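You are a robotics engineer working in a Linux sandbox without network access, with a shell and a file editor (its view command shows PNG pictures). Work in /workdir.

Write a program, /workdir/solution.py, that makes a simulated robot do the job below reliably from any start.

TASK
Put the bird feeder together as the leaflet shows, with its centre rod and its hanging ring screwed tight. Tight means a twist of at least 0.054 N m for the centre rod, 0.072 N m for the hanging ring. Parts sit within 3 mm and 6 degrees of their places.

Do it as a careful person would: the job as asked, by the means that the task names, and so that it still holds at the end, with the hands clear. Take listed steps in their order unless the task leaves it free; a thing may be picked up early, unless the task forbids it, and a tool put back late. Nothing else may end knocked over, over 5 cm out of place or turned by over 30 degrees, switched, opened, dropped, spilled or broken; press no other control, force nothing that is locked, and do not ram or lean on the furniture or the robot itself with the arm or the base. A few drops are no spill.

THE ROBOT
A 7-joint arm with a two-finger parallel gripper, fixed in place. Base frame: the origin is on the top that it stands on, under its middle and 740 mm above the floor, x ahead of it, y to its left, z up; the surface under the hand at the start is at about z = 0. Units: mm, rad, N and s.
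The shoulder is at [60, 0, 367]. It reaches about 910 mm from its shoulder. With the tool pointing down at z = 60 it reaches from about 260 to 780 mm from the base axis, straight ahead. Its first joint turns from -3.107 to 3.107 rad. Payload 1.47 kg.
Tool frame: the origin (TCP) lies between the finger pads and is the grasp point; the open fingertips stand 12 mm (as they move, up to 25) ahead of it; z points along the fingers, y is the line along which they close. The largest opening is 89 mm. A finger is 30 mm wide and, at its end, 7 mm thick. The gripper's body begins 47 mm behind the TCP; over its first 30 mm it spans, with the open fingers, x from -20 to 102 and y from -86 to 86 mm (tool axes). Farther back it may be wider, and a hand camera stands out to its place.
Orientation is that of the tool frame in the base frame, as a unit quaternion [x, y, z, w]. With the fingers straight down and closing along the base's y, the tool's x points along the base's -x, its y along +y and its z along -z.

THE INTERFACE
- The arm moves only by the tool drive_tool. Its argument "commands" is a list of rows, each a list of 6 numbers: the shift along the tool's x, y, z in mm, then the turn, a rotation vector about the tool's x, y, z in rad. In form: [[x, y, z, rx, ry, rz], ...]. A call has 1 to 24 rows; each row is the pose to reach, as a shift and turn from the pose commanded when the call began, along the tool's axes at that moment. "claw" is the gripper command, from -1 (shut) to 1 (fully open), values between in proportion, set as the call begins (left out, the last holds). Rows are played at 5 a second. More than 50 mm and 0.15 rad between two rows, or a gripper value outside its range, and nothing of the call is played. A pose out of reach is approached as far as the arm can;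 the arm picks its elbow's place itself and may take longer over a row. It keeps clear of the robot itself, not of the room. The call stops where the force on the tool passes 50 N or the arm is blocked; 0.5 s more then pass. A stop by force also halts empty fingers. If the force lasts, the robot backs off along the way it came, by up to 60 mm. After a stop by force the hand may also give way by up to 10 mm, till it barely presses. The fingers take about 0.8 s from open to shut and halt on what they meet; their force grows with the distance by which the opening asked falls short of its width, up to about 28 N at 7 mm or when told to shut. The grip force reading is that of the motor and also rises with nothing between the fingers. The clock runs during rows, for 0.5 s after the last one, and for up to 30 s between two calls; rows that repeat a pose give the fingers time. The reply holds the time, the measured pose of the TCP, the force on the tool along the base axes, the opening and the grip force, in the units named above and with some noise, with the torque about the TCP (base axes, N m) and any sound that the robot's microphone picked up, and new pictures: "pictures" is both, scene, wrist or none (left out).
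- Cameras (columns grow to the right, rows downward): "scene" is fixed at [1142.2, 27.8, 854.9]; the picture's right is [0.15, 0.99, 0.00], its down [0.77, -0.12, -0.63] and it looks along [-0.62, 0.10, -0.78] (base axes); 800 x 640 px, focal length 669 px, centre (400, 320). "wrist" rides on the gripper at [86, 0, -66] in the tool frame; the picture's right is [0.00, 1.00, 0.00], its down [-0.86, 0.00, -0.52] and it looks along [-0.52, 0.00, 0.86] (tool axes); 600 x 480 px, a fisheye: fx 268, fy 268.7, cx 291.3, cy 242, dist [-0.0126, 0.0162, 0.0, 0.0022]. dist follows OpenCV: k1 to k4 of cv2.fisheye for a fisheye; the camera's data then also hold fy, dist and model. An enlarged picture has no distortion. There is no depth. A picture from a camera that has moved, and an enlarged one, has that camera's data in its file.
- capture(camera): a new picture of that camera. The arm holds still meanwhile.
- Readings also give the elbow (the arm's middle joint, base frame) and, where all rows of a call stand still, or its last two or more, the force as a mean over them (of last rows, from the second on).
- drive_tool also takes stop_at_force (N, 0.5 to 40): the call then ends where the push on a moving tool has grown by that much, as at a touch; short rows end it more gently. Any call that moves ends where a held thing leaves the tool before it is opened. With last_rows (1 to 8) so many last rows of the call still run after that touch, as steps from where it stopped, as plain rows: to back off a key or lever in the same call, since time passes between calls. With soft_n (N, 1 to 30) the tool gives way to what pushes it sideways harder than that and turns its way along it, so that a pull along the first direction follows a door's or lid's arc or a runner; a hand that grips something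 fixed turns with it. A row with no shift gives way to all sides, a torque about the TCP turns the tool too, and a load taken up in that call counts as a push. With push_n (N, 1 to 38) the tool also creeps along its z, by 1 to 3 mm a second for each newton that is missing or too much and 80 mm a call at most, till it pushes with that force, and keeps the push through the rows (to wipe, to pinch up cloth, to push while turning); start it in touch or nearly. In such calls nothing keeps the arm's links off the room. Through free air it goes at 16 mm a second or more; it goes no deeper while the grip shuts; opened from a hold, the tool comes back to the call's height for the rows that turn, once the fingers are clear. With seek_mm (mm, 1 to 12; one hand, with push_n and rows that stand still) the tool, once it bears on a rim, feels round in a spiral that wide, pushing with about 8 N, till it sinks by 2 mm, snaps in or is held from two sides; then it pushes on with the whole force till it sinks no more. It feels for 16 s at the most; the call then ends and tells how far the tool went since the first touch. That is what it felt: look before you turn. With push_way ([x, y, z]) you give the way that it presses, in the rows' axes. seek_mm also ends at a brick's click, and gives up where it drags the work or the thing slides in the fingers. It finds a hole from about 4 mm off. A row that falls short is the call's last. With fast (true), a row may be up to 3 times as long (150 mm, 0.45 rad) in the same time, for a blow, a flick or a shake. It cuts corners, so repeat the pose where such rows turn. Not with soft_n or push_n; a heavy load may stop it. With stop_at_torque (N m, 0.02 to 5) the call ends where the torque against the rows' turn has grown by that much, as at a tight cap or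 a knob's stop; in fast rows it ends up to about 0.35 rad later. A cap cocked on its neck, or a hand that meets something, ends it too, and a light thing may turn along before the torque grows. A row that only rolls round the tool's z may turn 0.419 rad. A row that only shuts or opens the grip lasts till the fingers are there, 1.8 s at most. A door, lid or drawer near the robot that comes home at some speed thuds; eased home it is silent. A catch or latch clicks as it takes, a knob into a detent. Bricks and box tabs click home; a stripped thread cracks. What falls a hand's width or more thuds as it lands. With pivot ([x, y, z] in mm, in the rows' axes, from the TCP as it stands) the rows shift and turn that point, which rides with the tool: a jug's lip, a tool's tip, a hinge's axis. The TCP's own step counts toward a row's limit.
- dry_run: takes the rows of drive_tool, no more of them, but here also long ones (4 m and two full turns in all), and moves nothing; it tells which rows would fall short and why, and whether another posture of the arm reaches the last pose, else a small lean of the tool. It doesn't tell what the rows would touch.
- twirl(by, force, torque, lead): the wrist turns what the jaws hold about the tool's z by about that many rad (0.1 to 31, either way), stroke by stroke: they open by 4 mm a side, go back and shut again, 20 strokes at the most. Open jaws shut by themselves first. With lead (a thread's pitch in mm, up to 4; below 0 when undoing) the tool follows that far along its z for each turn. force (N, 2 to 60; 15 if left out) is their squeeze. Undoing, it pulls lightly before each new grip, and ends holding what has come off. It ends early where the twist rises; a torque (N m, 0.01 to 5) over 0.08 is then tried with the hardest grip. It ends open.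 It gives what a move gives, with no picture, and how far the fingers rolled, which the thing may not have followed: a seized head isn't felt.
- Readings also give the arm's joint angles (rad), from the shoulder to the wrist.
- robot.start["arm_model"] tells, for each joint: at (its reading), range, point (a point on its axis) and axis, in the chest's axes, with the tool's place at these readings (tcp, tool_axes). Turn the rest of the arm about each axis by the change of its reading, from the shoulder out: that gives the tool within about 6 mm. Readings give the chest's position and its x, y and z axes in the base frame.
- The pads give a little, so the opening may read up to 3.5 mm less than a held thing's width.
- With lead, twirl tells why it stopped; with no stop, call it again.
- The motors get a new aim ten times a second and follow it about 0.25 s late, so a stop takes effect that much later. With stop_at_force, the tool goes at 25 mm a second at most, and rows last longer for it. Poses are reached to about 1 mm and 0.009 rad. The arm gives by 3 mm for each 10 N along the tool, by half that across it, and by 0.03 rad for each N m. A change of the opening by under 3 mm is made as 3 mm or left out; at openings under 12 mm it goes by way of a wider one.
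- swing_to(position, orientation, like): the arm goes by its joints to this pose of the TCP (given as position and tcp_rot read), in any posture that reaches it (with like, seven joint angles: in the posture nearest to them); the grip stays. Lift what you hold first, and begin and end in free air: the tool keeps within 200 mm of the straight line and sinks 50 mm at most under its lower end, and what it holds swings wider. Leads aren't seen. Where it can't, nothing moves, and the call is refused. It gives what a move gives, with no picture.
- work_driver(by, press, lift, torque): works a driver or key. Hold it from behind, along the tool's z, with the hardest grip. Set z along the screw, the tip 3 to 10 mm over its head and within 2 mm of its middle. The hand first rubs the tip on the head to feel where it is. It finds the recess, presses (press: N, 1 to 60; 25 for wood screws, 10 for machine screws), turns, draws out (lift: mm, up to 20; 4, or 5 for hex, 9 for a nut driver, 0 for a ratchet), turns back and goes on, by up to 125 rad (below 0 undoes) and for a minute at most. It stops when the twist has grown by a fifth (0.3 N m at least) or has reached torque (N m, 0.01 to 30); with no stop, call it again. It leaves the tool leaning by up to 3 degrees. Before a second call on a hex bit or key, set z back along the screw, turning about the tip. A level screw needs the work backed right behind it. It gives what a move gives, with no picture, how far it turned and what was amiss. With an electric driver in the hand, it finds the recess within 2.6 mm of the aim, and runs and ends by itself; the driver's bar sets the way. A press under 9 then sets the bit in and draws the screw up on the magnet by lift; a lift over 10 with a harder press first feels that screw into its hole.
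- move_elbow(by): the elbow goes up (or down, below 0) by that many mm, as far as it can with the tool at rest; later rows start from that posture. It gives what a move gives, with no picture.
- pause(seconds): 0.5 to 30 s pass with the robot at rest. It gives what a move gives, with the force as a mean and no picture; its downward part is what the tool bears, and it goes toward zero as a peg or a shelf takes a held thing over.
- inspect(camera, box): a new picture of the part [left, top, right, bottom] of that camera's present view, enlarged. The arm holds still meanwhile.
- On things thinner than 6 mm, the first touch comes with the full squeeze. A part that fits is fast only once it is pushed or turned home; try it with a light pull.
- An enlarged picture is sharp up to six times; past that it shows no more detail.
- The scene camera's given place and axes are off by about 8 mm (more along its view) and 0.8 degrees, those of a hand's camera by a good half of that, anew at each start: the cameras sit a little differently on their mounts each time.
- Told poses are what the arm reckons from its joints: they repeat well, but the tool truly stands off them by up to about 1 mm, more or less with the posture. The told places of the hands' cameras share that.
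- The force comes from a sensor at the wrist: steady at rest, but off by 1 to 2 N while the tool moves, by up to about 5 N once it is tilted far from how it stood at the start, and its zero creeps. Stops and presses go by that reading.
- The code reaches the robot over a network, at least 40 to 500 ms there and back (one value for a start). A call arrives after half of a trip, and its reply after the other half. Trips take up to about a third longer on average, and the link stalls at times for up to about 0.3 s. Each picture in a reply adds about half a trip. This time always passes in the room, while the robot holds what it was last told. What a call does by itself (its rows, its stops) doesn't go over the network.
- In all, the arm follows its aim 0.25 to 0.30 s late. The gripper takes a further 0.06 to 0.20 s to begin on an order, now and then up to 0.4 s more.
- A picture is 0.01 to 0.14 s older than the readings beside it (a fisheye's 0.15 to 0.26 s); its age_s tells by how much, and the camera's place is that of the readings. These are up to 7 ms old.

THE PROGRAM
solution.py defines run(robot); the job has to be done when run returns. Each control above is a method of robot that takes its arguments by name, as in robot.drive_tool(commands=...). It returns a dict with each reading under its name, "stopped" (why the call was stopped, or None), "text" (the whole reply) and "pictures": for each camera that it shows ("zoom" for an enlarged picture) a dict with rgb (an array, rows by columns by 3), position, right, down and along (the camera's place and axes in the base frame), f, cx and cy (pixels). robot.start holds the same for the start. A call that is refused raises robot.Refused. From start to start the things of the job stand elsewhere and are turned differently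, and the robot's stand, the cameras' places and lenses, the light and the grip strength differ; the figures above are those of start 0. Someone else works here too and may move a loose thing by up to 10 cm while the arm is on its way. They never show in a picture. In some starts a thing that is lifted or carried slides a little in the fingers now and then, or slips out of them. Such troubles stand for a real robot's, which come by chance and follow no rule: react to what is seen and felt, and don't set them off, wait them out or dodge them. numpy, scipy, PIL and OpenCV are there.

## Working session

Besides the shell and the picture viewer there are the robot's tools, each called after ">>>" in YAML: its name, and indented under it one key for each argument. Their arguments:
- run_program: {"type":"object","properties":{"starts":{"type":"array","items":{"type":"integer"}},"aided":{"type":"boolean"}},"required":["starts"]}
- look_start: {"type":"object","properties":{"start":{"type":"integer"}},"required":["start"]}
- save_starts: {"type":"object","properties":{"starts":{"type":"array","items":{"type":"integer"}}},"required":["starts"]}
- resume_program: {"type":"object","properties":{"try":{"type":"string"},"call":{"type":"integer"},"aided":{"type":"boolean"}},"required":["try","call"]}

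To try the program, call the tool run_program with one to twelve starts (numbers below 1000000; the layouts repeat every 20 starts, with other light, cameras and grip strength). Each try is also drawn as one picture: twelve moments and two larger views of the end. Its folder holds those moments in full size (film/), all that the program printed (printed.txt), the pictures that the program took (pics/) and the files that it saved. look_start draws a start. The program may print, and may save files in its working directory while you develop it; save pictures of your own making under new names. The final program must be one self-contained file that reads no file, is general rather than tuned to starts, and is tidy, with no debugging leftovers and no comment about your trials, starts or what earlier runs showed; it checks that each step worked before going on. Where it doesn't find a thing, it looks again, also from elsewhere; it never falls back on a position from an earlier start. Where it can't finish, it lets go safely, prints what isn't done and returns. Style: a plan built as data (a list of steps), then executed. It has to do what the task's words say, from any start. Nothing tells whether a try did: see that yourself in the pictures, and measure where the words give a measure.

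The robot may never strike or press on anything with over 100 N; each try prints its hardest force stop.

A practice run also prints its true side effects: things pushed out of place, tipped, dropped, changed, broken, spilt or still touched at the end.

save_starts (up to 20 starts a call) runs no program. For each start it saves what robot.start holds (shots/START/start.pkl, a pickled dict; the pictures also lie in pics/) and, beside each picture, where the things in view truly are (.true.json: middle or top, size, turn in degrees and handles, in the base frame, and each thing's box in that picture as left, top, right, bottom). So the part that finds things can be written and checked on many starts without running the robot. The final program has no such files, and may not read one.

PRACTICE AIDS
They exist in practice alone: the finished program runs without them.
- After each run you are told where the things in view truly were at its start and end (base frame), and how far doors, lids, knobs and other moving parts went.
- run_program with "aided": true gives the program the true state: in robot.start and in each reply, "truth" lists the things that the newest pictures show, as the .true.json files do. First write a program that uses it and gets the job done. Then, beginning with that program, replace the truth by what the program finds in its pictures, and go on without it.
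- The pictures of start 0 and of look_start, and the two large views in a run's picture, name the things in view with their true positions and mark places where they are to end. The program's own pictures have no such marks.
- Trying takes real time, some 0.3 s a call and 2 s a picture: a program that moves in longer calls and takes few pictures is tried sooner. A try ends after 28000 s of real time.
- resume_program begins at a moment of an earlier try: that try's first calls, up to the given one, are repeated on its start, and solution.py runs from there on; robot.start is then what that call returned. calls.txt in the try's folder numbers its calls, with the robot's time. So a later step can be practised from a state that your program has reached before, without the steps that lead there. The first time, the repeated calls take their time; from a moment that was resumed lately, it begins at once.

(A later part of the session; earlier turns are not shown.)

```bash
cd /workdir; cat src/e_sight.py
```

```text
# ---------------------------------------------------------------- finding the things

# Where to look first for the things around the feeder base: in its frame, and how far around.
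AROUND_BASE = {"rack": ((220, -90, 0), 90), "tray": ((-260, -20, 0), 90), "leaflet": ((0, 200, 0), 130)}

# How far a fit may be expected to shift and turn a thing.
FLAT = (3, 3, 0.2, 0.001, 0.001, 0.03)
SLIGHT = (1.5, 1.5, 0.5, 0.001, 0.001, 0.012)
SEATED = (0.6, 0.6, 0.6, 0.008, 0.008, 0.015)
IN_PADS = (1.5, 1.5, 0.3, 0.02, 0.02, 0.02)

# A part counts as seen where the pictures bear out this share of its outline.
SHOWN = 0.6


def kind_of(name):
    return name.split()[0]


class Sight:
    """Looks for the things and keeps their places up to date. feeder names the parts that are in place."""

    def __init__(self, arm, space):
        self.arm, self.space, self.things = arm, space, space.things
        self.feeder = ["base"]

    def viewpoint(self, point, distance, side, pitch, earlier):
        """A free tool pose from which the hand camera faces a point, apart from earlier views."""
        joints, eye, ahead = self.arm.joints, self.arm.mount[:3, 3], self.arm.mount[:3, 2]
        options = itertools.product(np.arange(-2.0, 2.01, 0.25), (-0.3, 0, 0.25, 0.5, 0.75, 1.0), (1.0, 1.3, 1.7))
        screens = [self.things[name] for name in ("leaflet", "stand")]
        for turned, tilt, scale in sorted(options, key=lambda o: abs(o[0] - side) + 1.5 * abs(o[1] - pitch) + 2 * o[2]):
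            axes = pointing_down(joints.bearing(point) + turned, tilt)
            tool = pose(point - axes @ (eye + scale * distance * ahead), axes)
            if any(unit(point - view.eye) @ axes @ ahead > np.cos(0.42) for view in earlier):
                continue
            angles = joints.solve(tool)
            if (angles is not None and joints.strain(angles) < 0.25
                    and not any(body.hides(point[None], carry(tool, eye))[0] for body in screens)
                    and self.space.free(tool, angles, WIDEST, 25)):
                return tool
        raise Trouble("no viewpoint is in reach")

    def views(self, points, distance, margin, sides=(1.0, -1.0), pitch=0.25):
        """Pictures of some points from several sides."""
        views, middle = [], (points.min(0) + points.max(0)) / 2
        for side in sides if self.arm.angles[6] * sides[0] < 0 else sides[::-1]:
            self.space.travel(self.viewpoint(middle, distance, side, pitch, views))
            self.arm.rest()
            views.append(self.arm.look(points, margin))
        return views

    def covers(self, *names):
        """All that may hide the named things."""
        return self.space.others(*names) + ([self.arm.load] if self.arm.held else [])

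    def shows(self, name, body, views):
        """How well the pictures bear out a part's outline and colour, from 0 to 1."""
        colour = colouring(body, views, kind_of(name))[0]
        return support(body, views, self.covers(name)) * min(0.4 + 2 * colour, 1)

    # The first look round

    def sketch(self):
        """Places the base, the trays and the leaflet roughly, from the fixed camera."""
        arm, shoulder = self.arm, pose(self.arm.joints.points[0])
        arm.line(raised(arm.tool, max(420 - arm.tool[2, 3], 0)))
        for swing in (0, 0.5, -1.0):
            if swing:
                self.space.travel(shoulder @ spin(swing) @ inv(shoulder) @ arm.tool)
            views = [View(arm.robot.capture(camera="scene")["pictures"]["scene"], covers=[arm.hand])]
            base = search(Body(SHAPES["base"], pose(greenest_spot(views))), views, 25, np.pi / 4, finest=2)
            guesses = [{name: search(Body(SHAPES[name], base.pose @ spin(side) @ pose(place)), views, reach, 0.25, finest=3)
                        for name, (place, reach) in AROUND_BASE.items()} for side in QUARTERS]
            found = max(guesses, key=lambda guess: sum(support(body, views, within=2) for body in guess.values()))
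            if min(support(body, views, within=2) for body in (base, found["rack"], found["tray"])) > 0.5:
                self.things.update(found, base=base)
                for kind, holders in HOLDERS.items():
                    for number, holder in enumerate(holders, 1):
                        self.things[f"{kind} {number}"] = Body(SHAPES[kind], found["rack"].pose @ holder)
                return views[0]
        raise Trouble("the feeder base and the trays were not found")

    def calibrate(self):
        """Finds how the hand camera really sits, from pictures of the base all around.

        The base's x is taken away from the robot, so that the panes that are hardest to reach come first.
        """
        base, mount, views, apparent = self.things["base"], self.arm.mount, [], []
        way = -1 if self.arm.angles[6] > 0 else 1
        for side, pitch, reach in ((1.9, 0, 45), (0.7, 0.5, 20), (-0.5, 0, 20), (-1.9, 0, 20)):
            views += self.views(base.vertices, 230, reach, [way * side], pitch)
            base = refine(search(base, views[-1:], reach, 0.08), views[-1:], (5, 5, 5, 0.01, 0.01, 0.03), windows=(3, 2, 1))
            if support(base, views[-1:]) < 0.4:
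                raise Trouble("the feeder base is not where it was seen")
            apparent.append(base.pose)
            base = Body(base.shape, level(base.pose))

        def unpack(numbers):
            return mount @ nudge(numbers[:6], (6,) * 3 + (0.01,) * 3), base.pose @ nudge(numbers[6:], (9, 9, 0.15, 0, 0, 0.03))

        def placed(numbers):
            camera, place = unpack(numbers)
            return [view.pose @ inv(view.tool @ camera) @ place for view in views]

        numbers = fit_outlines([(base.shape, view, ()) for view in views], placed, 12, (1.0, 1.5, 1.0, 0.8), apparent)
        dbg("calibrated", np.array([support(Body(base.shape, at), [view], within=0.9) for at, view in zip(placed(numbers), views)]), xyz(unpack(numbers)[1]))
        if min(support(Body(base.shape, at), [view], within=0.9) for at, view in zip(placed(numbers), views)) < 0.4:
            raise Trouble("the pictures of the feeder base do not agree")
        self.arm.mount, place = unpack(numbers)
        table = sample(views[1].colours(), views[1].project(base.centre + 108 * around(UP, 60)))
        self.arm.tint = np.median(table, 0) * (1, 1, 0)
        shift = (place - self.things["base"].pose)[:3, 3] * (1, 1, 0)
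        for body in self.space.others("stand", "mast", "base"):
            body.pose = shifted(body.pose, shift)
        outward = self.arm.joints.bearing(place[:3, 3])
        self.things["base"].pose = level(place) @ spin(min(QUARTERS, key=lambda side: abs(wrap(heading(place) + side - outward))))

    def align(self, view):
        """Corrects the fixed camera's pose by the known things, then places the leaflet with it."""
        known = [self.things[name] for name in GUIDES]
        seen = [search(body, [view], 45, 0.06, finest=2).pose for body in known]
        axes = view.pose

        def placed(numbers):
            return [axes @ nudge(numbers, (8, 8, 12, 0.014, 0.014, 0.014)) @ inv(axes) @ body.pose for body in known]

        numbers = fit_outlines([(body.shape, view, ()) for body in known], placed, 6, (3, 3, 2), seen)
        view.pose = known[0].pose @ inv(placed(numbers)[0]) @ axes
        self.things["leaflet"] = search(self.things["leaflet"], [view], 35, 0.08, finest=2)
        self.arm.scene = view

    def survey(self):
        """Finds the base, the trays, the leaflet and the parts."""
        scene = self.sketch()
        self.calibrate()
        for tray in ("rack", "tray"):
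            views = self.relocate(tray, 30)
            names = [step.name for step in PLAN[::-1] if (kind_of(step.name) in HOLDERS) == (tray == "rack")]
            lost = [name for name in names if name not in self.things or self.near(name, self.things[name].pose, views)[0] < SHOWN]
            dbg("survey", tray, xyz(self.things[tray].pose), "lost", lost)
            for name in lost:
                self.things.pop(name, None)
            for name in lost:
                self.spot(name, views, self.things[tray].centre, 230)
        self.align(scene)

    # The base and the trays

    def members(self, guide):
        return self.feeder if guide == "base" else [guide]

    def whole(self, guide):
        """The feeder as far as it is built, or a tray, as one body."""
        return Body(Group([self.things[name] for name in self.members(guide)]), self.things[guide].pose)

    def follow(self, guide, views):
        """The pose in which the feeder or a tray appears in pictures, or None if it is not about where it was."""
        body, covers = self.whole(guide), self.covers(*self.members(guide))
        if len(borne_out(body, views, covers)) < 30:
            return body.pose
        seen, shown = refit(body, views, SLIGHT, covers, 6, 0.05)
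        dbg("follow", guide, "%.2f" % shown, (xyz(seen.pose) - xyz(body.pose))[:4])
        if shown < 0.42:
            return None
        self.space.move(guide, seen.pose)
        return seen.pose

    def relocate(self, guide, reach=110.0):
        """Looks for the feeder or a tray from two sides; returns the pictures."""
        for reach in (reach, 130):
            body = self.whole(guide)
            views = self.views(body.vertices, 370, max(reach, 60))
            seen = refine(search(body, views, reach, reach / 300), views, FLAT)
            dbg("relocate", guide, "%.2f" % support(seen, views, within=1.2), xyz(seen.pose))
            if support(seen, views, within=1.2) > 0.5:
                self.space.move(guide, seen.pose)
                return views
        raise Trouble(f"the {guide} was not found")

    # The parts

    def near(self, name, place, views):
        """How well a part shows very near a pose, and the part as it is seen there."""
        body = refine(Body(SHAPES[kind_of(name)], place), views, SEATED, self.covers(name))
        return support(body, views, self.covers(name)), body

    def above(self, name, place, views, reach):
        """The same for a part that may not have sunk all the way down to the pose."""
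        lifted = best_of([Body(SHAPES[kind_of(name)], place)], views, self.covers(name), np.outer(np.arange(2, reach), UP), 1.0)
        down, up = (self.near(name, at, views) for at in (place, lifted.pose))
        dbg("above", name, "%.2f" % down[0], (down[1].pose - place)[:3, 3], "%.2f" % up[0], (up[1].pose - place)[2, 3].round(1))
        return up if up[0] > down[0] + 0.12 else down

    def fit_loose(self, name, body, views, reach):
        """How well a loose part shows, and the part: standing on the floor under it, or else leaning."""
        covers = self.covers(name)
        leaning = lean_into_place(body, views, covers, reach)
        fits = [(self.shows(name, leaning, views) - 0.08, leaning)] if lean(leaning.pose) > 0.06 else []
        for start in (body, leaning):
            if lean(start.pose) < 0.3:
                standing = Body(body.shape, level(start.pose, self.space.floor_at(start.centre)))
                standing = refine(search(standing, views, reach, 0.25, covers), views, FLAT, covers)
                standing.pose = level(standing.pose, self.space.floor_at(standing.centre))
                fits.append((self.shows(name, standing, views), standing))
        best = max(fits, key=score)[1]
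        return self.shows(name, best, views), best

    def spot(self, name, views, middle, reach, finds=()):
        """Searches pictures for a part whose place isn't known; tells whether it was found."""
        kind, bare = kind_of(name), [view.without(self.covers(name)) for view in views]
        best = max([(0, None), *finds], key=score)
        for tilt in KINDS[kind].tilts:
            if best[0] < (0.62 if tilt and kind not in HOLDERS else 0.8):
                for body in hunt(kind, bare, middle * (1, 1, 0) + 3 * UP, reach, rad(tilt)):
                    if best[0] < 0.8:
                        best = max(best, self.fit_loose(name, body, bare, 9), key=score)
        dbg("spot", name, "%.2f" % best[0], best[1] and xyz(best[1].pose))
        if best[0] > 0.5:
            self.things[name] = best[1]
        return best[0] > 0.5

    def find(self, step, place):
        """Looks for a part around a place, then all over the work: in its seat, in a holder or loose."""
        name, kind = step.name, kind_of(step.name)
        middles = sorted((self.things[guide].centre for guide in GUIDES), key=lambda middle: norm(middle - place))
        for middle in (place, *middles):
            middle = middle * (1, 1, 0) + 20 * UP
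            views = self.views(middle + 180 * around(UP, 8), 370, 20)
            for guide in GUIDES:
                if norm(self.things[guide].centre - middle) < 220 and self.follow(guide, views) is None:
                    self.relocate(guide)
            seat = self.things["base"].pose @ step.seat
            turns = np.arange(0, np.pi, 0.2) if kind == "ring" else [0]
            finds = [self.above(name, seat @ spin(angle), views, step.mouth - seat[2, 3]) for angle in turns]
            finds += [self.near(name, self.things["rack"].pose @ holder, views) for holder in HOLDERS.get(kind, ())
                      if self.space.vacant(kind, self.things["rack"].pose @ holder, name)]
            if self.spot(name, views, middle, 210, [find for find in finds if find[0] > SHOWN]):
                return
        raise Trouble("the part was not found")

    def keep(self, name, shown, body, complaint):
        """Notes a part's place if it shows well enough there, and else forgets it."""
        if shown < SHOWN:
            raise Trouble(complaint, self.things.pop(name).centre)
        self.things[name] = body

    def study(self, name):
        """Measures a part that lies or leans, from three sides and close by, starting from several guesses."""
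        body, best = self.things[name], (0, None)
        views = self.views(body.vertices, 220, 25, (1.5, 0.0, -1.5), 0.1)
        length = body.pose[:3, np.ptp(body.shape.vertices, axis=0).argmax()]
        for twist in (0 * UP, np.pi * UP, 0.5 * length, -0.5 * length, np.pi * length, 0.2 * UP, -0.2 * UP):
            if best[0] < 0.86:
                seen = self.fit_loose(name, turned(body, body.centre, twist), views, 8)[1]
                best = max(best, (support(seen, views, self.covers(name)), seen), key=score)
                dbg("study", name, "%.2f" % support(seen, views, self.covers(name)), xyz(seen.pose), seen.centre)
        self.keep(name, *best, "the part is not where it was seen")

    def confirm(self, name):
        """Measures a part from where the hand hovers over it."""
        body = self.things[name]
        views = [self.arm.look(body.vertices, 14)]
        seen, shown = refit(body, views, FLAT, self.covers(name), 5, 0.06)
        dbg("confirm", name, "%.2f" % shown, (xyz(seen.pose) - xyz(body.pose))[:4])
        self.keep(name, shown, seen, "the part is not where it was seen")

    def check(self, name, guide, seat, reach):
        """Looks whether a part that was let go stands at a pose in the guide's frame, or above it."""
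        views = [self.arm.look(self.things[name].vertices, 20), self.arm.look(self.whole(guide).vertices, 10)]
        frame = self.follow(guide, views)
        if frame is None:
            views = self.relocate(guide)
            frame = self.things[guide].pose
        shown, seen = self.above(name, frame @ seat, views, reach)
        seen.pose = self.things[guide].pose @ inv(frame) @ seen.pose
        self.keep(name, shown, seen, "the part does not show in its place")

    def side_view(self, guide, frame):
        """The fixed camera's view of the part in the fingers, set right by the feeder or the tray under it."""
        points = self.arm.load.vertices
        under = guide and Body(self.whole(guide).shape, frame)
        if under:
            points = np.r_[points, under.vertices[norm((under.vertices - points.mean(0))[:, :2], axis=1) < 110]]
        view = self.arm.watch(points, 15)
        if under:
            axes, covers = pose(under.centre, view.pose[:3, :3]), self.covers(*self.members(guide))
            seen = refine(search(under, [view], 6, 0, covers, axes, 0.7), [view], (2, 2, 0, 0, 0, 0), covers, axes)
            dbg("side view %.2f" % support(seen, [view], covers), (seen.centre - under.centre) @ view.pose[:3, :3])
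            view.pose = shifted(view.pose, under.centre - seen.centre)
        view.slack = 0.7 if under else 2.0
        return view

    def measure_load(self, views, grip):
        """Measures how the part sits in the fingers, where it may have slid or rolled; tells whether it shows there."""
        load, covers = self.arm.load, self.space.others()
        pads = pose(carry(load.pose, grip.point), self.arm.tool[:3, :3] @ turn((np.pi / 2, 0, 0)))
        for reach, swing in ((8, 0.2), (25, 1.2)):
            rivals = [search(load, views, reach, swing, covers, pads, 0.7), load]
            for k, axis in itertools.product((0, 1), np.eye(3)):
                pivot, axis = carry(rivals[k].pose, grip.point), rivals[k].pose[:3, :3] @ axis
                if abs(axis @ pads[:3, 2]) < 0.3:
                    rolls = [turned(rivals[k], pivot, angle * axis) for angle in grid(swing, 0.025)]
                    rivals[k] = best_of(rolls, views, covers, np.zeros((1, 3)), 1.0)
            seen, shown = best_fit(load, rivals, views, IN_PADS, covers, pads)
            if shown > 0.7:
                break
        dbg("load %.2f" % shown, (inv(pads) @ seen.pose @ inv(load.pose) @ pads)[:3, 3], np.degrees(turn_of(inv(pads) @ seen.pose @ inv(load.pose) @ pads)), ["%.2f/%d" % (support(seen, [view], covers), len(borne_out(seen, [view], covers))) for view in views])
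        if shown > 0.5:
            self.arm.held = Body(load.shape, inv(self.arm.tool) @ seen.pose)
        return shown > 0.5

    def review(self):
        """Looks at the finished feeder from three sides; names the parts that do not show in their places."""
        views = self.views(self.whole("base").vertices, 330, 15, (1.7, 0.0, -1.7), 0.5)
        if self.follow("base", views) is None:
            return list(self.feeder)
        hits = {name: borne_out(self.things[name], views, self.covers(name), 1.5) for name in self.feeder}
        dbg("review", {name: (len(hit), round(hit.mean(), 2) if len(hit) else 0) for name, hit in hits.items()})
        return [name for name, hit in hits.items() if len(hit) > 30 and hit.mean() < 0.3]
```

```bash
cd /workdir; cat src/f_planner.py src/g_job.py src/z_run.py
```

```text
# ---------------------------------------------------------------- choosing grips and places

HOVER = 62.0
WRIST_LIMIT = 2.6


@dataclass(eq=False)
class Place:
    """Where a part is let go: a pose in the frame of its guide, if any, entered from a height above it.

    drop tells how far the part then still slides down by itself.
    """
    guide: str
    seat: np.ndarray
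    entry: float
    final: bool = False
    drop: float = 0.0

    def short(self, drop):
        return Place(self.guide, raised(self.seat, drop), max(self.entry - drop, 0), drop=drop)


@dataclass
class Move:
    """A way to move a part: its grip, its pose at the start, and its pose at the place in the guide's frame."""
    grip: Grip
    start: np.ndarray
    place: Place
    seat: np.ndarray


class Planner:
    """Chooses grips that are in reach and clear of everything, both where a part is and where it goes."""

    def __init__(self, space):
        self.space, self.joints, self.things = space, space.joints, space.things
        self.failed = []

    def frame(self, place):
        return self.things[place.guide].pose if place.guide else np.eye(4)

    def effort(self, name, part, grip, lift):
        """The cost of having the hand on a part at a pose, of shifting it by lift, and of leaving it."""
        tool, wide = part @ grip.tool, grip.opening
        if tool[2, 2] > -0.45 or abs(self.joints.wrist_turn(tool)) > WRIST_LIMIT:
            return np.inf
        checks = [(tool, wide, 0.7), (shifted(tool, lift), grip.width, 3), (backed(tool, HOVER), wide, 5), (tool, grip.width, 0.7)]
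        checks += [(shifted(tool, length * unit(lift)), grip.width, 2) for length in np.arange(12, norm(lift), 20)]
        checks += [(backed(tool, d), wide, 2) for d in (15, 35)]
        if not all(self.space.clear(Body(hand_shape(round(opening)), at), margin, [name]) for at, opening, margin in checks):
            return np.inf
        postures = [self.joints.solve(at) for at, _, _ in checks[:3]]
        if any(angles is None or not self.space.links_clear(angles, 5) for angles in postures) or np.ptp(postures, axis=0).max() > 0.9:
            return np.inf
        hand = Body(hand_shape(round(wide)), tool)
        room = min(gap_between(hand, other, 6) for other in self.space.others(name, *GUIDES))
        distrust = sum(distance(tool, other) < 20 for other in self.failed)
        return 3 * max(map(self.joints.strain, postures)) + 0.15 * (6 - room) + 2 * distrust

    def cheapest(self, name, part, grip, lift):
        """The best of the turns that leave the part the same: its cost, and the part's pose so turned."""
        options = [part @ symmetry for symmetry in KINDS[kind_of(name)].symmetries]
        costs = [0.1 * self.joints.wrist_turn(option @ grip.tool) ** 2 for option in options]
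        best = np.inf, part
        for k in np.argsort(costs):
            if costs[k] < best[0] - 0.05:
                best = min(best, (costs[k] + self.effort(name, options[k], grip, lift), options[k]), key=score)
        return best

    def lift(self, name):
        """The shift that frees a part from what it stands in: upward, or outward from under the robot's stand."""
        body, way = self.things[name], UP
        if gap_between(Body(body.shape, raised(body.pose, 50)), self.things["stand"], 8) < 8:
            way = unit(body.centre * (1, 1, 0)) + 0.3 * UP
        lifts = [length * way for length in range(15, 190, 10)]
        return next((lift for lift in lifts if self.space.clear(Body(body.shape, shifted(body.pose, lift)), 7, [name])), lifts[1])

    def spots(self, name, tilt, yaws):
        """Free places where a part can rest at a tilt, the easiest to reach first.

        The table is taken to end with the trays, the leaflet and the robot.
        """
        corners = np.vstack([(0, 0, 0), *(self.things[guide].vertices for guide in ("rack", "tray", "leaflet"))])
        sides = ConvexHull(corners[:, :2]).equations
        points = carry(self.things["base"].pose, plane_grid((450, 450), 18).reshape(-1, 3))
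        points = points[(points[:, :2] @ sides[:, :2].T + sides[:, 2]).max(1) < -30]
        for body in self.space.others(name, "rack", "tray"):
            points = points[body.distance(points + 7 * UP) > 25]
        spots = []
        for point in sorted(points, key=lambda point: abs(norm((point - self.joints.points[0])[:2]) - 450)):
            for yaw in yaws:
                body = resting(kind_of(name), tilt, yaw, point + self.space.floor_at(point) * UP)
                if (not any(other == yaw and apart(body.pose, spot.seat) < 60 for other, spot in spots)
                        and self.space.clear(Body(body.shape, raised(body.pose, 7)), 6.5, [name])
                        and self.space.clear(Body(body.shape, raised(body.pose, 11)), 14, [name, "rack", "tray"])):
                    spots.append((yaw, Place(None, body.pose, 2)))
        return [spot for _, spot in spots]

    def places(self, step, tier):
        """Where a part may go: first its seat, then places to stand it for a new grip, then places to lay it."""
        name, kind = step.name, kind_of(step.name)
        entry, tilts = step.mouth - step.seat[2, 3], rad(KINDS[kind].tilts)
        if tier == 0:
            return [Place("base", raised(step.seat, step.thread), entry - step.thread, final=True)]
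        if tier == 2:
            spots = [spot for tilt in tilts[1:] for spot in self.spots(name, tilt, np.arange(8) * np.pi / 4)]
            return spots + [spot.short(5) for spot in spots]
        if kind not in HOLDERS:
            return self.spots(name, 0, np.arange(0, KINDS[kind].turns[1], np.pi / 4))
        holders = [Place("rack", holder, HOLDER_DEPTH[kind]) for holder in HOLDERS[kind]]
        holders += [Place("base", later.seat, entry) for later in PLAN[PLAN.index(step) + 1:] if kind_of(later.name) == kind]
        holders = [place for place in holders if self.space.vacant(kind, self.frame(place) @ place.seat, name)]
        return [place.short(8) for place in self.places(step, 0) + holders] if kind == "perch" else holders

    def choose(self, step, in_hand=None, direct=True):
        """The first move of the shortest chain that takes a part to its seat, or None.

        in_hand is the grip if the part is held already. Unless direct, the seat is not the first stop.
        """
        name, grips = step.name, sorted(KINDS[kind_of(step.name)].grips, key=lambda grip: grip.cost)
        places, lift = functools.cache(functools.partial(self.places, step)), None if in_hand else self.lift(name)

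        @functools.cache
        def hold(place, grip, taking=True):
            if place:
                part = raised(self.frame(place) @ place.seat, -taking * place.drop)
                return self.cheapest(name, part, grip, (place.entry + taking * place.drop + 20) * UP)
            return (0, None) if in_hand else self.cheapest(name, self.things[name].pose, grip, lift)

        def link(origin, place, usable):
            best = np.inf, None
            for grip in usable:
                if grip.cost < best[0] and grip.cost + hold(origin, grip)[0] < best[0]:
                    (taking, start), (leaving, seat) = hold(origin, grip), hold(place, grip, False)
                    if grip.cost + taking + leaving < best[0]:
                        best = grip.cost + taking + leaving, Move(grip, start, place, inv(self.frame(place)) @ seat)
            return best[1]

        def onward(origin, tiers, usable):
            for tier in tiers:
                for place in places(tier):
                    move = link(origin, place, usable)
                    if move and (tier == 0 or onward(place, range(tier), grips)):
                        return move
            return None

        return onward(None, range(0 if direct else 1, 3), [in_hand] if in_hand else grips)

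# ---------------------------------------------------------------- the job

ATTEMPTS = 24
TOUCH = 8.0
PITCH = 1.0

# While screwing, the hand aims this much too low: its push keeps the base from turning along.
PRESS = 3.0

# Where a part that has landed on a rim is tried next.
POKES = [np.eye(4), spin(0.014), spin(-0.014),
         *(pose(way) for way in 0.9 * around(UP, 4)), *(pose(way) for way in 1.8 * around(UP, 8))]

# A thread is turned to an ample multiple of its least twist; if the fingers slip before, the lesser one will do.
AMPLE, ENOUGH = 1.75, 1.35


class Job:
    def __init__(self, robot):
        self.arm = Arm(robot)
        self.space = Space(self.arm)
        self.things = self.space.things
        self.sight = Sight(self.arm, self.space)
        self.planner = Planner(self.space)
        self.move, self.misses, self.tight = None, 0, set()

    @property
    def grip(self):
        """The grip as the part now sits in the fingers."""
        return replace(self.move.grip, tool=inv(self.arm.held.pose))

    def withdraw(self):
        """Draws the hand, and what it holds, out from among the things."""
        arm = self.arm
        for _ in range(8):
            if self.space.hand_clear(arm.tool, arm.opening, 4):
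                return
            arm.line(raised(arm.tool, 25) if arm.held else backed(arm.tool, 25), 5, stop_at_force=15)

    # Taking and letting go

    def hover(self, name, part, grip):
        """Goes to where the open fingers point at a part; part is its pose, turned to suit the grip."""
        self.things[name].pose = part
        if abs(self.arm.opening - grip.opening) > 3:
            self.arm.fingers(grip.opening)
        self.space.travel(backed(part @ grip.tool, HOVER))
        self.arm.rest()

    def reach(self, name, grip):
        arm, tool = self.arm, self.things[name].pose @ grip.tool
        arm.line(backed(tool, 40), rest=0)
        if not arm.line(tool, 4, stop_at_force=7) and apart(arm.tool, tool) > 2.5:
            self.back_off(grip, "the fingers met something on their way")

    def clamp(self, name, grip):
        self.arm.fingers(KINDS[kind_of(name)].shut)
        dbg("gap", self.arm.opening, self.arm.force)
        if not -min(3.8, 0.6 * grip.width) < self.arm.opening - grip.width < 2.5:
            self.back_off(grip, "the fingers did not close on the part")

    def back_off(self, grip, complaint=None):
        """Opens the fingers and draws them back; with a complaint, that grip is trusted less from now on."""
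        arm, tool = self.arm, self.arm.tool
        if arm.opening < grip.opening - 3:
            arm.fingers(grip.opening)
        arm.line(backed(tool, 25), 8, rest=0)
        arm.line(backed(tool, HOVER), rest=3)
        if complaint:
            self.planner.failed.append(tool)
            raise Trouble(complaint)

    def pick(self, step):
        """Takes the part, or else a spare one of its kind, and lifts it clear."""
        arm, name, things = self.arm, step.name, self.things
        if lean(things[name].pose) > 0.06:
            self.sight.study(name)
        self.move = move = self.planner.choose(step)
        if move is None:
            spares = [other for other in things if kind_of(other) == kind_of(name) and other not in self.sight.feeder]
            things.update(zip(spares, np.roll([things[other] for other in spares], 1)))
            raise Trouble("no grip is in reach")
        dbg("plan", name, "final" if move.place.final else move.place.guide, "grip", KINDS[kind_of(name)].grips.index(move.grip), xyz(move.start @ move.grip.tool)[:4])
        self.hover(name, move.start, move.grip)
        self.sight.confirm(name)
        if apart(things[name].pose, move.start) > 5:
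            return
        lift = self.planner.lift(name)
        self.reach(name, move.grip)
        self.clamp(name, move.grip)
        arm.held = Body(things[name].shape, inv(arm.tool) @ things.pop(name).pose)
        arm.held.pose[1, 3] = inv(move.grip.tool)[1, 3]
        if not arm.line(shifted(arm.tool, lift), 5, stop_at_force=14):
            raise Trouble("the part catches on something")

    # Putting

    def aim(self, step):
        """Brings the part over its place and measures both; returns the pose that it is to end in."""
        arm = self.arm
        for _ in range(4):
            place, seat = self.move.place, self.move.seat
            goal = self.planner.frame(place) @ seat
            tool = goal @ inv(arm.held.pose)
            self.space.travel(raised(tool, place.entry + 20))
            arm.rest()
            close = arm.look(np.r_[arm.load.vertices, raised(goal, place.entry)[:3, 3] + 30 * around(UP, 6)], 10)
            frame = self.planner.frame(place)
            if place.guide:
                frame = self.sight.follow(place.guide, [close, arm.look(self.sight.whole(place.guide).vertices, 10)])
            if frame is None:
                self.sight.relocate(place.guide)
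                self.replan(step)
                continue
            if not self.sight.measure_load([close, self.sight.side_view(place.guide, frame)], self.move.grip):
                arm.fingers(0)
                raise Trouble("the part does not show in the fingers")
            goal = frame @ seat
            if distance(goal @ inv(arm.held.pose), tool) < 8:
                return goal
            self.replan(step)
        raise Trouble("the part and its place do not keep still")

    def replan(self, step, direct=True):
        """Plans anew for the part as it now sits in the fingers."""
        move = self.planner.choose(step, self.grip, direct)
        dbg("replan", move and (move.place.final, move.place.guide))
        if move is None:
            raise Trouble("no place is in reach with this grip")
        self.move = move

    def lower(self, goal, place, depth):
        """Lowers the part into its place.

        It feels for the seat by as much as depth. Where it lands on a rim, it is lifted off and tried a little aside.
        """
        arm, height, pokes = self.arm, place.entry + 3, list(POKES)
        while pokes:
            tried = goal @ pokes.pop(0)
            tool = tried @ inv(arm.held.pose)
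            arm.line(raised(tool, height), 6)
            arm.line(raised(tool, -depth), 1.5, rest=0, stop_at_force=TOUCH)
            before, height = height, (arm.load.pose - goal)[2, 3]
            dbg("lower", (arm.load.pose - goal)[:3, 3], arm.force)
            if height < -5:
                raise Trouble("nothing bears the part in its place")
            if height < 2.3:
                return
            if height < before - 7 and len(pokes) < len(POKES) - 1:
                goal, pokes = tried, POKES[1:]
            height += 2.5
        raise Trouble("the part does not go in")

    def put(self, step):
        """Sets the part in its place, lets go and looks at it. After repeated misses it is set aside for a new grip."""
        arm, name = self.arm, step.name
        self.misses += 1
        if self.misses > 6:
            raise Trouble("the part was set down", self.set_down(name))
        if self.misses == 4:
            self.replan(step, direct=False)
        goal = self.aim(step)
        place, seat = self.move.place, self.move.seat
        self.lower(goal, place, 0 if place.drop or KINDS[kind_of(name)].shut else 8)
        if place.final and step.thread:
            seat = seat @ spin(-self.start_thread(name))
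        self.things[name], arm.held, self.misses = arm.load, None, 0
        self.back_off(self.move.grip)
        if place.guide:
            self.sight.check(name, place.guide, raised(seat, -place.drop), place.entry + place.drop + 4)
        else:
            self.sight.study(name)

    def set_down(self, name):
        """Lowers the part onto a free spot just as it is held, and lets go; returns where that was."""
        arm, bearing = self.arm, self.arm.joints.bearing
        for spot in (place.seat[:3, 3] for place in self.planner.spots(name, 0, [0])):
            tool = spin(bearing(spot) - bearing(arm.tool[:3, 3])) @ arm.tool
            load = Body(arm.held.shape, tool @ arm.held.pose)
            tool = shifted(tool, spot + 15 * UP - (*load.centre[:2], load.vertices[:, 2].min()))
            angles = arm.joints.solve(tool)
            if angles is not None and self.space.free(tool, angles, self.move.grip.opening, 3):
                self.space.travel(raised(tool, 40))
                arm.line(raised(tool, -45), 2, stop_at_force=TOUCH)
                arm.held, self.misses = None, 0
                self.back_off(self.move.grip)
                return spot
        raise Trouble("there is no room to set the part down")

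    # Screwing

    def start_thread(self, name):
        """Gives a part on its thread a first turn, as far as its grip allows; returns the angle."""
        arm, grip = self.arm, self.grip
        start = arm.aim @ arm.held.pose
        poses = [raised(start @ spin(-angle), -0.5 - PITCH * angle / (2 * np.pi)) for angle in np.arange(0, 1.5, 0.1)]
        poses = poses[:1] + list(itertools.takewhile(lambda part: self.planner.effort(name, part, grip, UP) < 4, poses[1:]))
        arm.path([part @ grip.tool for part in poses], stop_at_force=12)
        dbg("start thread", len(poses), arm.force, arm.moment, arm.stopped)
        return heading(inv(arm.load.pose) @ start)

    def stroke(self, step, position, zero):
        """Turns to the end of the wrist's way, and on by small steps if the part resists; tells whether it is tight."""
        arm, twists = self.arm, []
        arm.roll(max(np.pi / 2 - arm.joints.wrist_turn(arm.aim), 0), position, 0.3, stop_at_torque=0.08)
        dbg("stroke", arm.tool[:3, 3] - position, arm.force, round(arm.moment[2] - zero, 3), "STOP" if arm.stopped else "")
        if not arm.stopped and arm.moment[2] - zero < 0.6 * step.twist:
            return False
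        for _ in range(8):
            arm.roll(0.1, position, 0.3)
            twists.append(arm.moment[2] - zero)
            if sum(twist > AMPLE * step.twist for twist in twists) == 2:
                break
        dbg("twists", np.array(twists) * 1000)
        return np.mean(sorted(twists)[-3:]) > ENOUGH * step.twist

    def on_axis(self, name):
        """A part's pose in the base's frame, set upright on the centre line."""
        local = inv(self.things["base"].pose) @ self.things[name].pose
        return pose(local[2, 3] * UP, (0, 0, heading(local)))

    def screw(self, step):
        """Screws a part home that stands on its thread, half a turn to each grip."""
        arm, name, part, base = self.arm, step.name, self.things[step.name], self.things["base"]
        grip, wrist_turn = KINDS[kind_of(name)].grips[0], arm.joints.wrist_turn
        around_it = replace(grip, width=2 * norm(part.shape.vertices[:, :2], axis=1).max())
        self.hover(name, self.planner.cheapest(name, base.pose @ self.on_axis(name), grip, UP)[1], grip)
        self.sight.check(name, "base", self.on_axis(name), 6)
        part = self.things[name]
        part.pose = base.pose @ self.on_axis(name)
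        self.reach(name, grip)
        for _ in range(2 * step.thread + 10):
            zero, start, position = arm.moment[2], wrist_turn(arm.aim), (part.pose @ grip.tool)[:3, 3]
            self.clamp(name, grip)
            tight = self.stroke(step, position - PRESS * UP, zero)
            angle = wrist_turn(arm.aim) - start
            sunk = min(PITCH * angle / (2 * np.pi), (part.pose - step.seat)[2, 3])
            part.pose = raised(part.pose @ spin(-angle), -sunk)
            if tight:
                dbg("tight with", (part.pose - step.seat)[2, 3].round(2), "mm left")
                self.back_off(around_it)
                self.sight.check(name, "base", level(self.on_axis(name), step.seat[2, 3]), step.thread + 2)
                if (self.things[name].pose - step.seat)[2, 3] > 2.6:
                    raise Trouble("the part is tight but not down")
                return self.tight.add(name)
            arm.fingers(around_it.opening)
            arm.roll(-np.pi * (wrist_turn(arm.aim) > 0.9), position - sunk * UP, 0.39)
        self.back_off(around_it, "the part does not get tight")

    # The steps

    def is_home(self, step):
        """Whether the part stands in its seat, or on its thread."""
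        miss = inv(self.things["base"].pose @ step.seat) @ self.things[step.name].pose
        if step.thread:
            return norm(miss[:2, 3]) < 6 and lean(miss) < 0.2 and miss[2, 3] < step.thread + 3
        return norm(miss[:3, 3]) < 2.6 and lean(miss) < 0.07

    def survey(self):
        for _ in range(3):
            try:
                return self.sight.survey()
            except Trouble as trouble:
                print(f"looking round: {trouble}")
        raise Trouble("the things of the job were not found")

    def fit(self, step):
        """Does whatever the part needs next, until it is in its place."""
        name = step.name
        clue = self.things["rack" if kind_of(name) in HOLDERS else "tray"].centre
        for _ in range(ATTEMPTS):
            try:
                self.withdraw()
                if self.arm.held:
                    self.put(step)
                elif name not in self.things:
                    self.sight.find(step, clue)
                elif not self.is_home(step):
                    self.pick(step)
                elif step.thread and name not in self.tight:
                    self.screw(step)
                else:
                    seat = level(self.on_axis(name), step.seat[2, 3]) if step.thread else step.seat
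                    self.things[name].pose = self.things["base"].pose @ seat
                    return self.sight.feeder.append(name)
            except Trouble as trouble:
                print(f"{name}: {trouble}")
                clue = clue if trouble.place is None else trouble.place
        raise Trouble(f"the {name} could not be fitted")

    def leave(self, name):
        """Sets down what is still in the fingers and lifts the hand clear."""
        arm = self.arm
        try:
            self.withdraw()
            if arm.held:
                self.set_down(name)
        except Trouble as trouble:
            print(f"leaving: {trouble}")
        arm.line(raised(arm.tool, max(300 - arm.tool[2, 3], 0)), 5, stop_at_force=15)


def run(robot):
    job = Job(robot)
    undone = [step.name for step in PLAN]
    try:
        job.survey()
        for step in PLAN:
            job.fit(step)
            undone.remove(step.name)
        undone = job.sight.review()
    except (Trouble, robot.Refused) as trouble:
        print(f"stopped: {trouble}")
        job.leave(undone[0] if undone else None)
    print(f"not done: {', '.join(undone)}" if undone else "the feeder is complete")
```

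```bash
cd /workdir; cat b build.sh dev/hook.py dev/x1.py dev/v.py dev/t7.py dev/t12.py dev/t13.py dev/t16.py dev/t20.py dev/ed.py
```

```text
#!/bin/bash
# ./b LAST [resume state]
cd /workdir; printf 'LAST = "%s"\nRESUME = "%s"\n' "$1" "${2:+/workdir/runs/$2}" > /tmp/cfg.py; ./build.sh dev "dev/x1.py /tmp/cfg.py"
#!/bin/bash
# build.sh            -> final program;  build.sh dev [extra.py] -> with development hooks
cd /workdir
if [ "$1" = dev ]; then cat src/*.py dev/hook.py $2 > solution.py; else cat src/*.py | grep -v '^\s*dbg(' > solution.py; fi
python3 -m py_compile solution.py && wc -l solution.py; rm -rf __pycache__


# ======== development hooks (not part of the final program)
import pickle as _pk, time as _time, traceback as _tb, sys as _sys
np.set_printoptions(precision=2, suppress=True, linewidth=220)
_LOG = []; _CALLS = [0]; _STATE = {}
def xyz(T): return np.r_[T[:3, 3], np.degrees(heading(T)), np.degrees(lean(T))].round(2)
class _Robot:
    def __init__(s, r): s.r = r; s.start = r.start; s.Refused = r.Refused; s.f = open('calls.log', 'w')
    def __getattr__(s, name):
        def call(**k):
            t = _time.time(); a = getattr(s.r, name)(**k); _CALLS[0] += 1
            if a.get('truth'): _STATE['truth'] = a['truth']
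            kk = {x: y for x, y in k.items() if x not in ('commands', 'like', 'orientation')}
            extra = [l for l in a['text'].split('\n') if l.split(':')[0] not in ('time', 'position', 'tcp_rot', 'ft_force', 'moment', 'finger_gap', 'grasp_force', 'joint angles', 'elbow', 'chest position', 'chest axes', "joints allow a turn about the tool's z of")] if name not in ('inspect', 'capture') else ''
            if name in ('inspect', 'capture'): print(_CALLS[0], name, kk, 'pic', len(_LOG), file=s.f, flush=True)
            else: print(_CALLS[0], name, kk, len(k.get('commands', ())), np.array(k['commands'][-1]) if 'commands' in k else '', '->', a.get('time'), a.get('position'), 'f', a.get('ft_force'), 'm', a.get('moment'), 'gap', a.get('finger_gap'), 'q', np.array(a.get('joint angles', [])), extra, '%.1fs' % (_time.time() - t), file=s.f, flush=True)
            return a
        return call
_view_init = View.__init__
def _init(self, picture, tool=None, mount=None, *a, **k):
    _view_init(self, picture, tool, mount, *a, **k)
    arm = _STATE.get('arm'); space = _STATE.get('space')
    self.index = len(_LOG)
    _LOG.append(dict(pic=picture, tint=self.tint, tool=tool, mount=mount, call=_CALLS[0], opening=arm and arm.opening, truth=_STATE.get('truth'),
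                     held=arm and arm.held and (_kind(arm.held), arm.held.pose.copy()),
                     things=space and {n: b.pose.copy() for n, b in space.things.items()}, at=arm and arm.tool, scene=arm and arm.scene and arm.scene.pose))
View.__init__ = _init
def _kind(body): return [k for k, v in SHAPES.items() if v is body.shape][0]
_space_init = Space.__init__
def _sinit(self, arm): _space_init(self, arm); _STATE.update(arm=arm, space=self)
Space.__init__ = _sinit
_DBG = open('dbg.log', 'w')
def dbg(*a): _print('#%d' % (_CALLS[0] + _STATE.get('call0', 0)), 'p%d' % (len(_LOG) - 1), *a, file=_DBG, flush=True)
_print = print
def print(*a, **k):
    _print(*a, **k)
    if not k: dbg('!!', *a)
_run = run
def run(robot):
    t = _time.time()
    try:
        (dev_main if 'dev_main' in globals() else _run)(_Robot(robot))
    except Exception:
        _tb.print_exc(file=_sys.stdout); _tb.print_exc(file=_DBG); _DBG.flush()
    finally:
        sp = _STATE.get('space')
        _pk.dump(dict(views=_LOG, things=sp and {n: b.pose for n, b in sp.things.items()}, mount=sp and sp.arm.mount), open('log.pkl', 'wb'))
        print('calls', _CALLS[0], 'pictures', len(_LOG), 'real %.0f s' % (_time.time() - t), 'cpu %.0f s' % _time.process_time())

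def _save(job, tag):
    _pk.dump(dict(things={n: b.pose for n, b in job.things.items()}, mount=job.arm.mount, tint=job.arm.tint, feeder=job.sight.feeder, call=_CALLS[0] + _STATE.get('call0', 0),
                  wrist={k: v for k, v in _LOG[0]['pic'].items()}, scene=job.arm.scene.pose, scene_pic=_STATE['scene_pic']), open('state_%s.pkl' % tag.replace(' ', ''), 'wb'))
    print('==', tag, 'call', _CALLS[0] + _STATE.get('call0', 0), 'real %.0f' % (_time.time() - _T0))
_T0 = _time.time()
def dev_main(robot):
    if RESUME:
        st = _pk.load(open(RESUME, 'rb')); robot.start.setdefault('pictures', {})['wrist'] = st['wrist']; _STATE['call0'] = st['call']
    job = Job(robot)
    if RESUME:
        job.things.update({n: Body(SHAPES[kind_of(n)], p) for n, p in st['things'].items()}); job.arm.mount = st['mount']; job.arm.tint = st['tint']; job.sight.feeder[:] = st['feeder']; _STATE['scene_pic'] = st['scene_pic']; job.arm.scene = View(st['scene_pic']); job.arm.scene.pose = st['scene']
    else:
        job.survey(); _STATE['scene_pic'] = _LOG[job.arm.scene.index]['pic']; _save(job, 'survey')
    for step in PLAN:
        if LAST == 'survey': return
        if step.name not in job.sight.feeder:
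            job.fit(step); _save(job, step.name)
            if step.name == LAST: return
    print('review', job.sight.review())
from tools import *
# v.py run idx,idx,.. [raw]  : logged pictures with the model (as known when taken) drawn in
L=load(sys.argv[1]); ims=[]; raw=len(sys.argv)>3 and 'r' in sys.argv[3]; nxt=len(sys.argv)>3 and 'n' in sys.argv[3]
for i in eval('['+sys.argv[2]+']'):
    l=L['views'][i]; v=logview(l); src=L['views'][i+1] if nxt and i+1<len(L['views']) else (dict(things=L['things']) if nxt else l)
    B=[b for n,b in bodies(src).items() if n not in('stand','mast','leaflet')]
    if l['held']: B.append(Body(SHAPES[l['held'][0]],l.get('at',l['tool'])@l['held'][1]))
    im=cv2.resize(v.rgb,(600,600*v.size[1]//v.size[0])); im=(255*(im/255.)**.75).astype(np.uint8); k=600/v.size[0]
    if not raw:
        for j,b in enumerate(B):
            P=visible_edges(b,v,[o for o in B if o is not b],5)[0]
            for u in (v.project(P)+.5)*k-.5: cv2.circle(im,tuple((u*16).astype(int).tolist()),12,(255,0,255) if not(l['held'] and b is B[-1]) else (0,255,255),-1,16,4)
    cv2.putText(im,'%d #%d'%(i,l['call']),(5,20),0,.6,(255,255,0),2); ims.append(im)
show(ims,int(sys.argv[4]) if len(sys.argv)>4 else 3)
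from tools import *
import time
# offline planning of a whole job on nominal places
def nominal(s):
    T=truth(s); arm,sp=fake(s); job=Job(FakeRobot(s)); th=job.things
    g=lambda n:[t for t in T if t['name']==n]
    P=lambda t,z:pose((*t['centre'][:2],z),(0,0,rad(t['yaw'])))
    th['base']=Body(SHAPES['base'],P(g('feeder base')[0],0)); th['rack']=Body(SHAPES['rack'],P(g('grooved post')[0],0)); [th.__setitem__(f'{k} {n}',Body(SHAPES[k],th['rack'].pose@h)) for k,H in HOLDERS.items() for n,h in enumerate(H,1)]
    tr=P(g('copper roof')[0],0)@pose((-41,-61,0)); th['tray']=Body(SHAPES['tray'],tr)
    for kind,p in dict(frame=(-61,-83),roof=(41,61),cone=(71,-88),washer=(-84,19),ring=(-84,101.5)).items(): th[kind]=Body(SHAPES[kind],tr@pose((*p,4)))
    v=View(start(s)['pictures']['scene']); a=heading(th['rack'].pose); b=th['base'].pose; b=b@spin(np.round(wrap(a-heading(b))/(np.pi/2))*np.pi/2)
    th['leaflet']=search(Body(SHAPES['leaflet'],b@pose((0,200,0))),[v],130,.25,finest=3)
    out=job.arm.joints.bearing(b[:3,3]); th['base'].pose=b@spin(min(QUARTERS,key=lambda side:abs(wrap(heading(b)+side-out))))
    return job
def solve(job,step,quiet=False):
    out=[]
    for _ in range(4):
        t=time.time(); m=job.planner.choose(step)
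        if m is None: return out+['NONE %.0fs'%(time.time()-t)]
        job.things[step.name].pose=raised(job.planner.frame(m.place)@m.seat,-m.place.drop)
        out.append('%s/g%d%s'%('F' if m.place.final else m.place.guide or ('lie' if lean(m.seat)>.5 else 'spot'),KINDS[kind_of(step.name)].grips.index(m.grip),'(%.0fs)'%(time.time()-t) if time.time()-t>3 else ''))
        if job.is_home(step): return out
    return out+['LOOP']
if __name__=='__main__':
  for s in eval(sys.argv[1]):
    job=nominal(s); print('start',s,*['%s:%s'%(step.name,'>'.join(solve(job,step))) for step in PLAN],flush=True)
from t11 import *
def state(run,tag=None):
    s=int(run.split('start')[1]); job=Job(FakeRobot(0))
    if tag: st=pickle.load(open(f'/workdir/runs/{run}/state_{tag}.pkl','rb')); th=st['things']; job.sight.feeder[:]=st['feeder']
    else: st=load(run); th=st['things']
    job.things.update({n:Body(SHAPES[kind_of(n)],p) for n,p in th.items()}); job.arm.mount=st['mount']; return job
if __name__=='__main__':
    job=state('017_start1'); report(job,'post 4'); report(job,'perch 2')
    job=state('017_start5'); step=PLAN[6]; report(job,'pane 1',job.things['base'].pose@step.seat,102*UP)
    print(xyz(job.things['leaflet'].pose),xyz(job.things['base'].pose))
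from t12 import *
def at(run,ids,name,bare=False):
    L=load(run); job=state(run); job.things.clear(); job.things.update(bodies(L['views'][ids[-1]+1 if ids[-1]+1<len(L['views']) else ids[-1]])); V=[logview(L['views'][i]) for i in ids]
    return job,V
if __name__=='__main__':
    job,V=at('017_start1',[45,46],'post 4'); b=job.things['post 4']; rng=np.random.default_rng(0)
    for k in range(6):
        s=Body(b.shape,pose(b.centre+rng.uniform(-4,4,3)*(k>0),rng.uniform(-.15,.15,3)*(k>0))@pose(-b.centre)@b.pose)
        t=time.time(); f=lean_into_place(s,V,job.sight.covers('post 4'),9); print(f.centre,xyz(f.pose)[3:],np.degrees(np.arcsin(f.pose[2,0])).round(1),'%.2f'%support(f,V,job.sight.covers('post 4')),'%.1fs'%(time.time()-t))
    job,V=at('017_start1',[6,7],'post 3')
    t=time.time(); job.sight.spot('post 3',V,job.things['rack'].centre,230); print(time.time()-t, job.things.get('post 3') and job.things['post 3'].centre)
    job.things.pop('perch 2');job.sight.spot('perch 2',V,job.things['rack'].centre,230); print(job.things['perch 2'].centre)
from t12 import *
def upto(job,name):
    for step in PLAN:
        if step.name==name: return step
        job.things[step.name].pose=job.things['base'].pose@step.seat
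def relabel(job):
    b=job.things['base'].pose; out=job.arm.joints.bearing(b[:3,3]); job.things['base'].pose=b@spin(min(QUARTERS,key=lambda side:abs(wrap(heading(b)+side-out))))
if __name__=='__main__':
  for run in ('017_start1','017_start5'):
    job=state(run,'survey'); relabel(job)
    if run[-1]=='1': job.things['post 3']=Body(SHAPES['post'],pickle.load(open('l1post.pkl','rb')))
    for step in PLAN:
        p=job.things[step.name].pose.copy(); r=solve(job,step); print(run[-1],step.name,r)
        if r[-1][0]!='F':
            job.things[step.name].pose=p; report(job,step.name); report(job,step.name,job.things['base'].pose@step.seat,(step.mouth-step.seat[2,3]+20)*UP)
            job.things[step.name].pose=job.things['base'].pose@step.seat
from t12 import *
import re
def loads(run,kinds):
    name=None
    for l in open(f'/workdir/runs/{run}/dbg.log'):
        m=re.search(r'plan (\w+ ?\d?) (\w+) grip (\d+)',l)
        if m: name,g=m[1],m[3]; first=True
        m=re.search(r'#(\d+) p(\d+) load (\S+) \[(.*?)\] \[(.*?)\]',l)
        if m:
            if kind_of(name) in kinds: yield int(m[2]),name,int(g),first
            first=False
if __name__=='__main__':
  for run in ['018_start%d'%s for s in (1,2,3,6,8,9)]:
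    L=load(run); out=[]
    for i,name,g,first in loads(run,['perch']):
        if not first or g>34: continue
        l=L['views'][i]; v=logview(l); b=Body(SHAPES['perch'],l['tool']@l['held'][1]); cov=[]
        best=(0,0)
        for a in np.arange(-.3,.3,.02):
            t=Body(b.shape,b.pose@pose((0,0,36),(a,0,0))@pose((0,0,-36))); pads=l['tool']@pose((0,0,18),(np.pi/2,0,0))
            f=refine(t,[v],IN_PADS,cov,pads); h=borne_out(f,[v],cov); best=max(best,((2*h-1).sum(),np.degrees(turn_of(inv(b.pose)@f.pose)),h.mean()),key=score)
        out.append('p%d g%d %s %.2f'%(i,g,best[1].round(1),best[2]))
    print(run,*out,sep='\n   ')
def edit(p,*pairs):
    p='/workdir/src/'+p; s=open(p).read()
    for a,b in pairs:
        assert a in s,(p,a)
        s=s.replace(a,b)
    open(p,'w').write(s)
def cut(p,a,b,new):
    p='/workdir/src/'+p; s=open(p).read(); i=s.index(a); j=s.index(b,i) if b else len(s)
    open(p,'w').write(s[:i]+new+s[j:])
```

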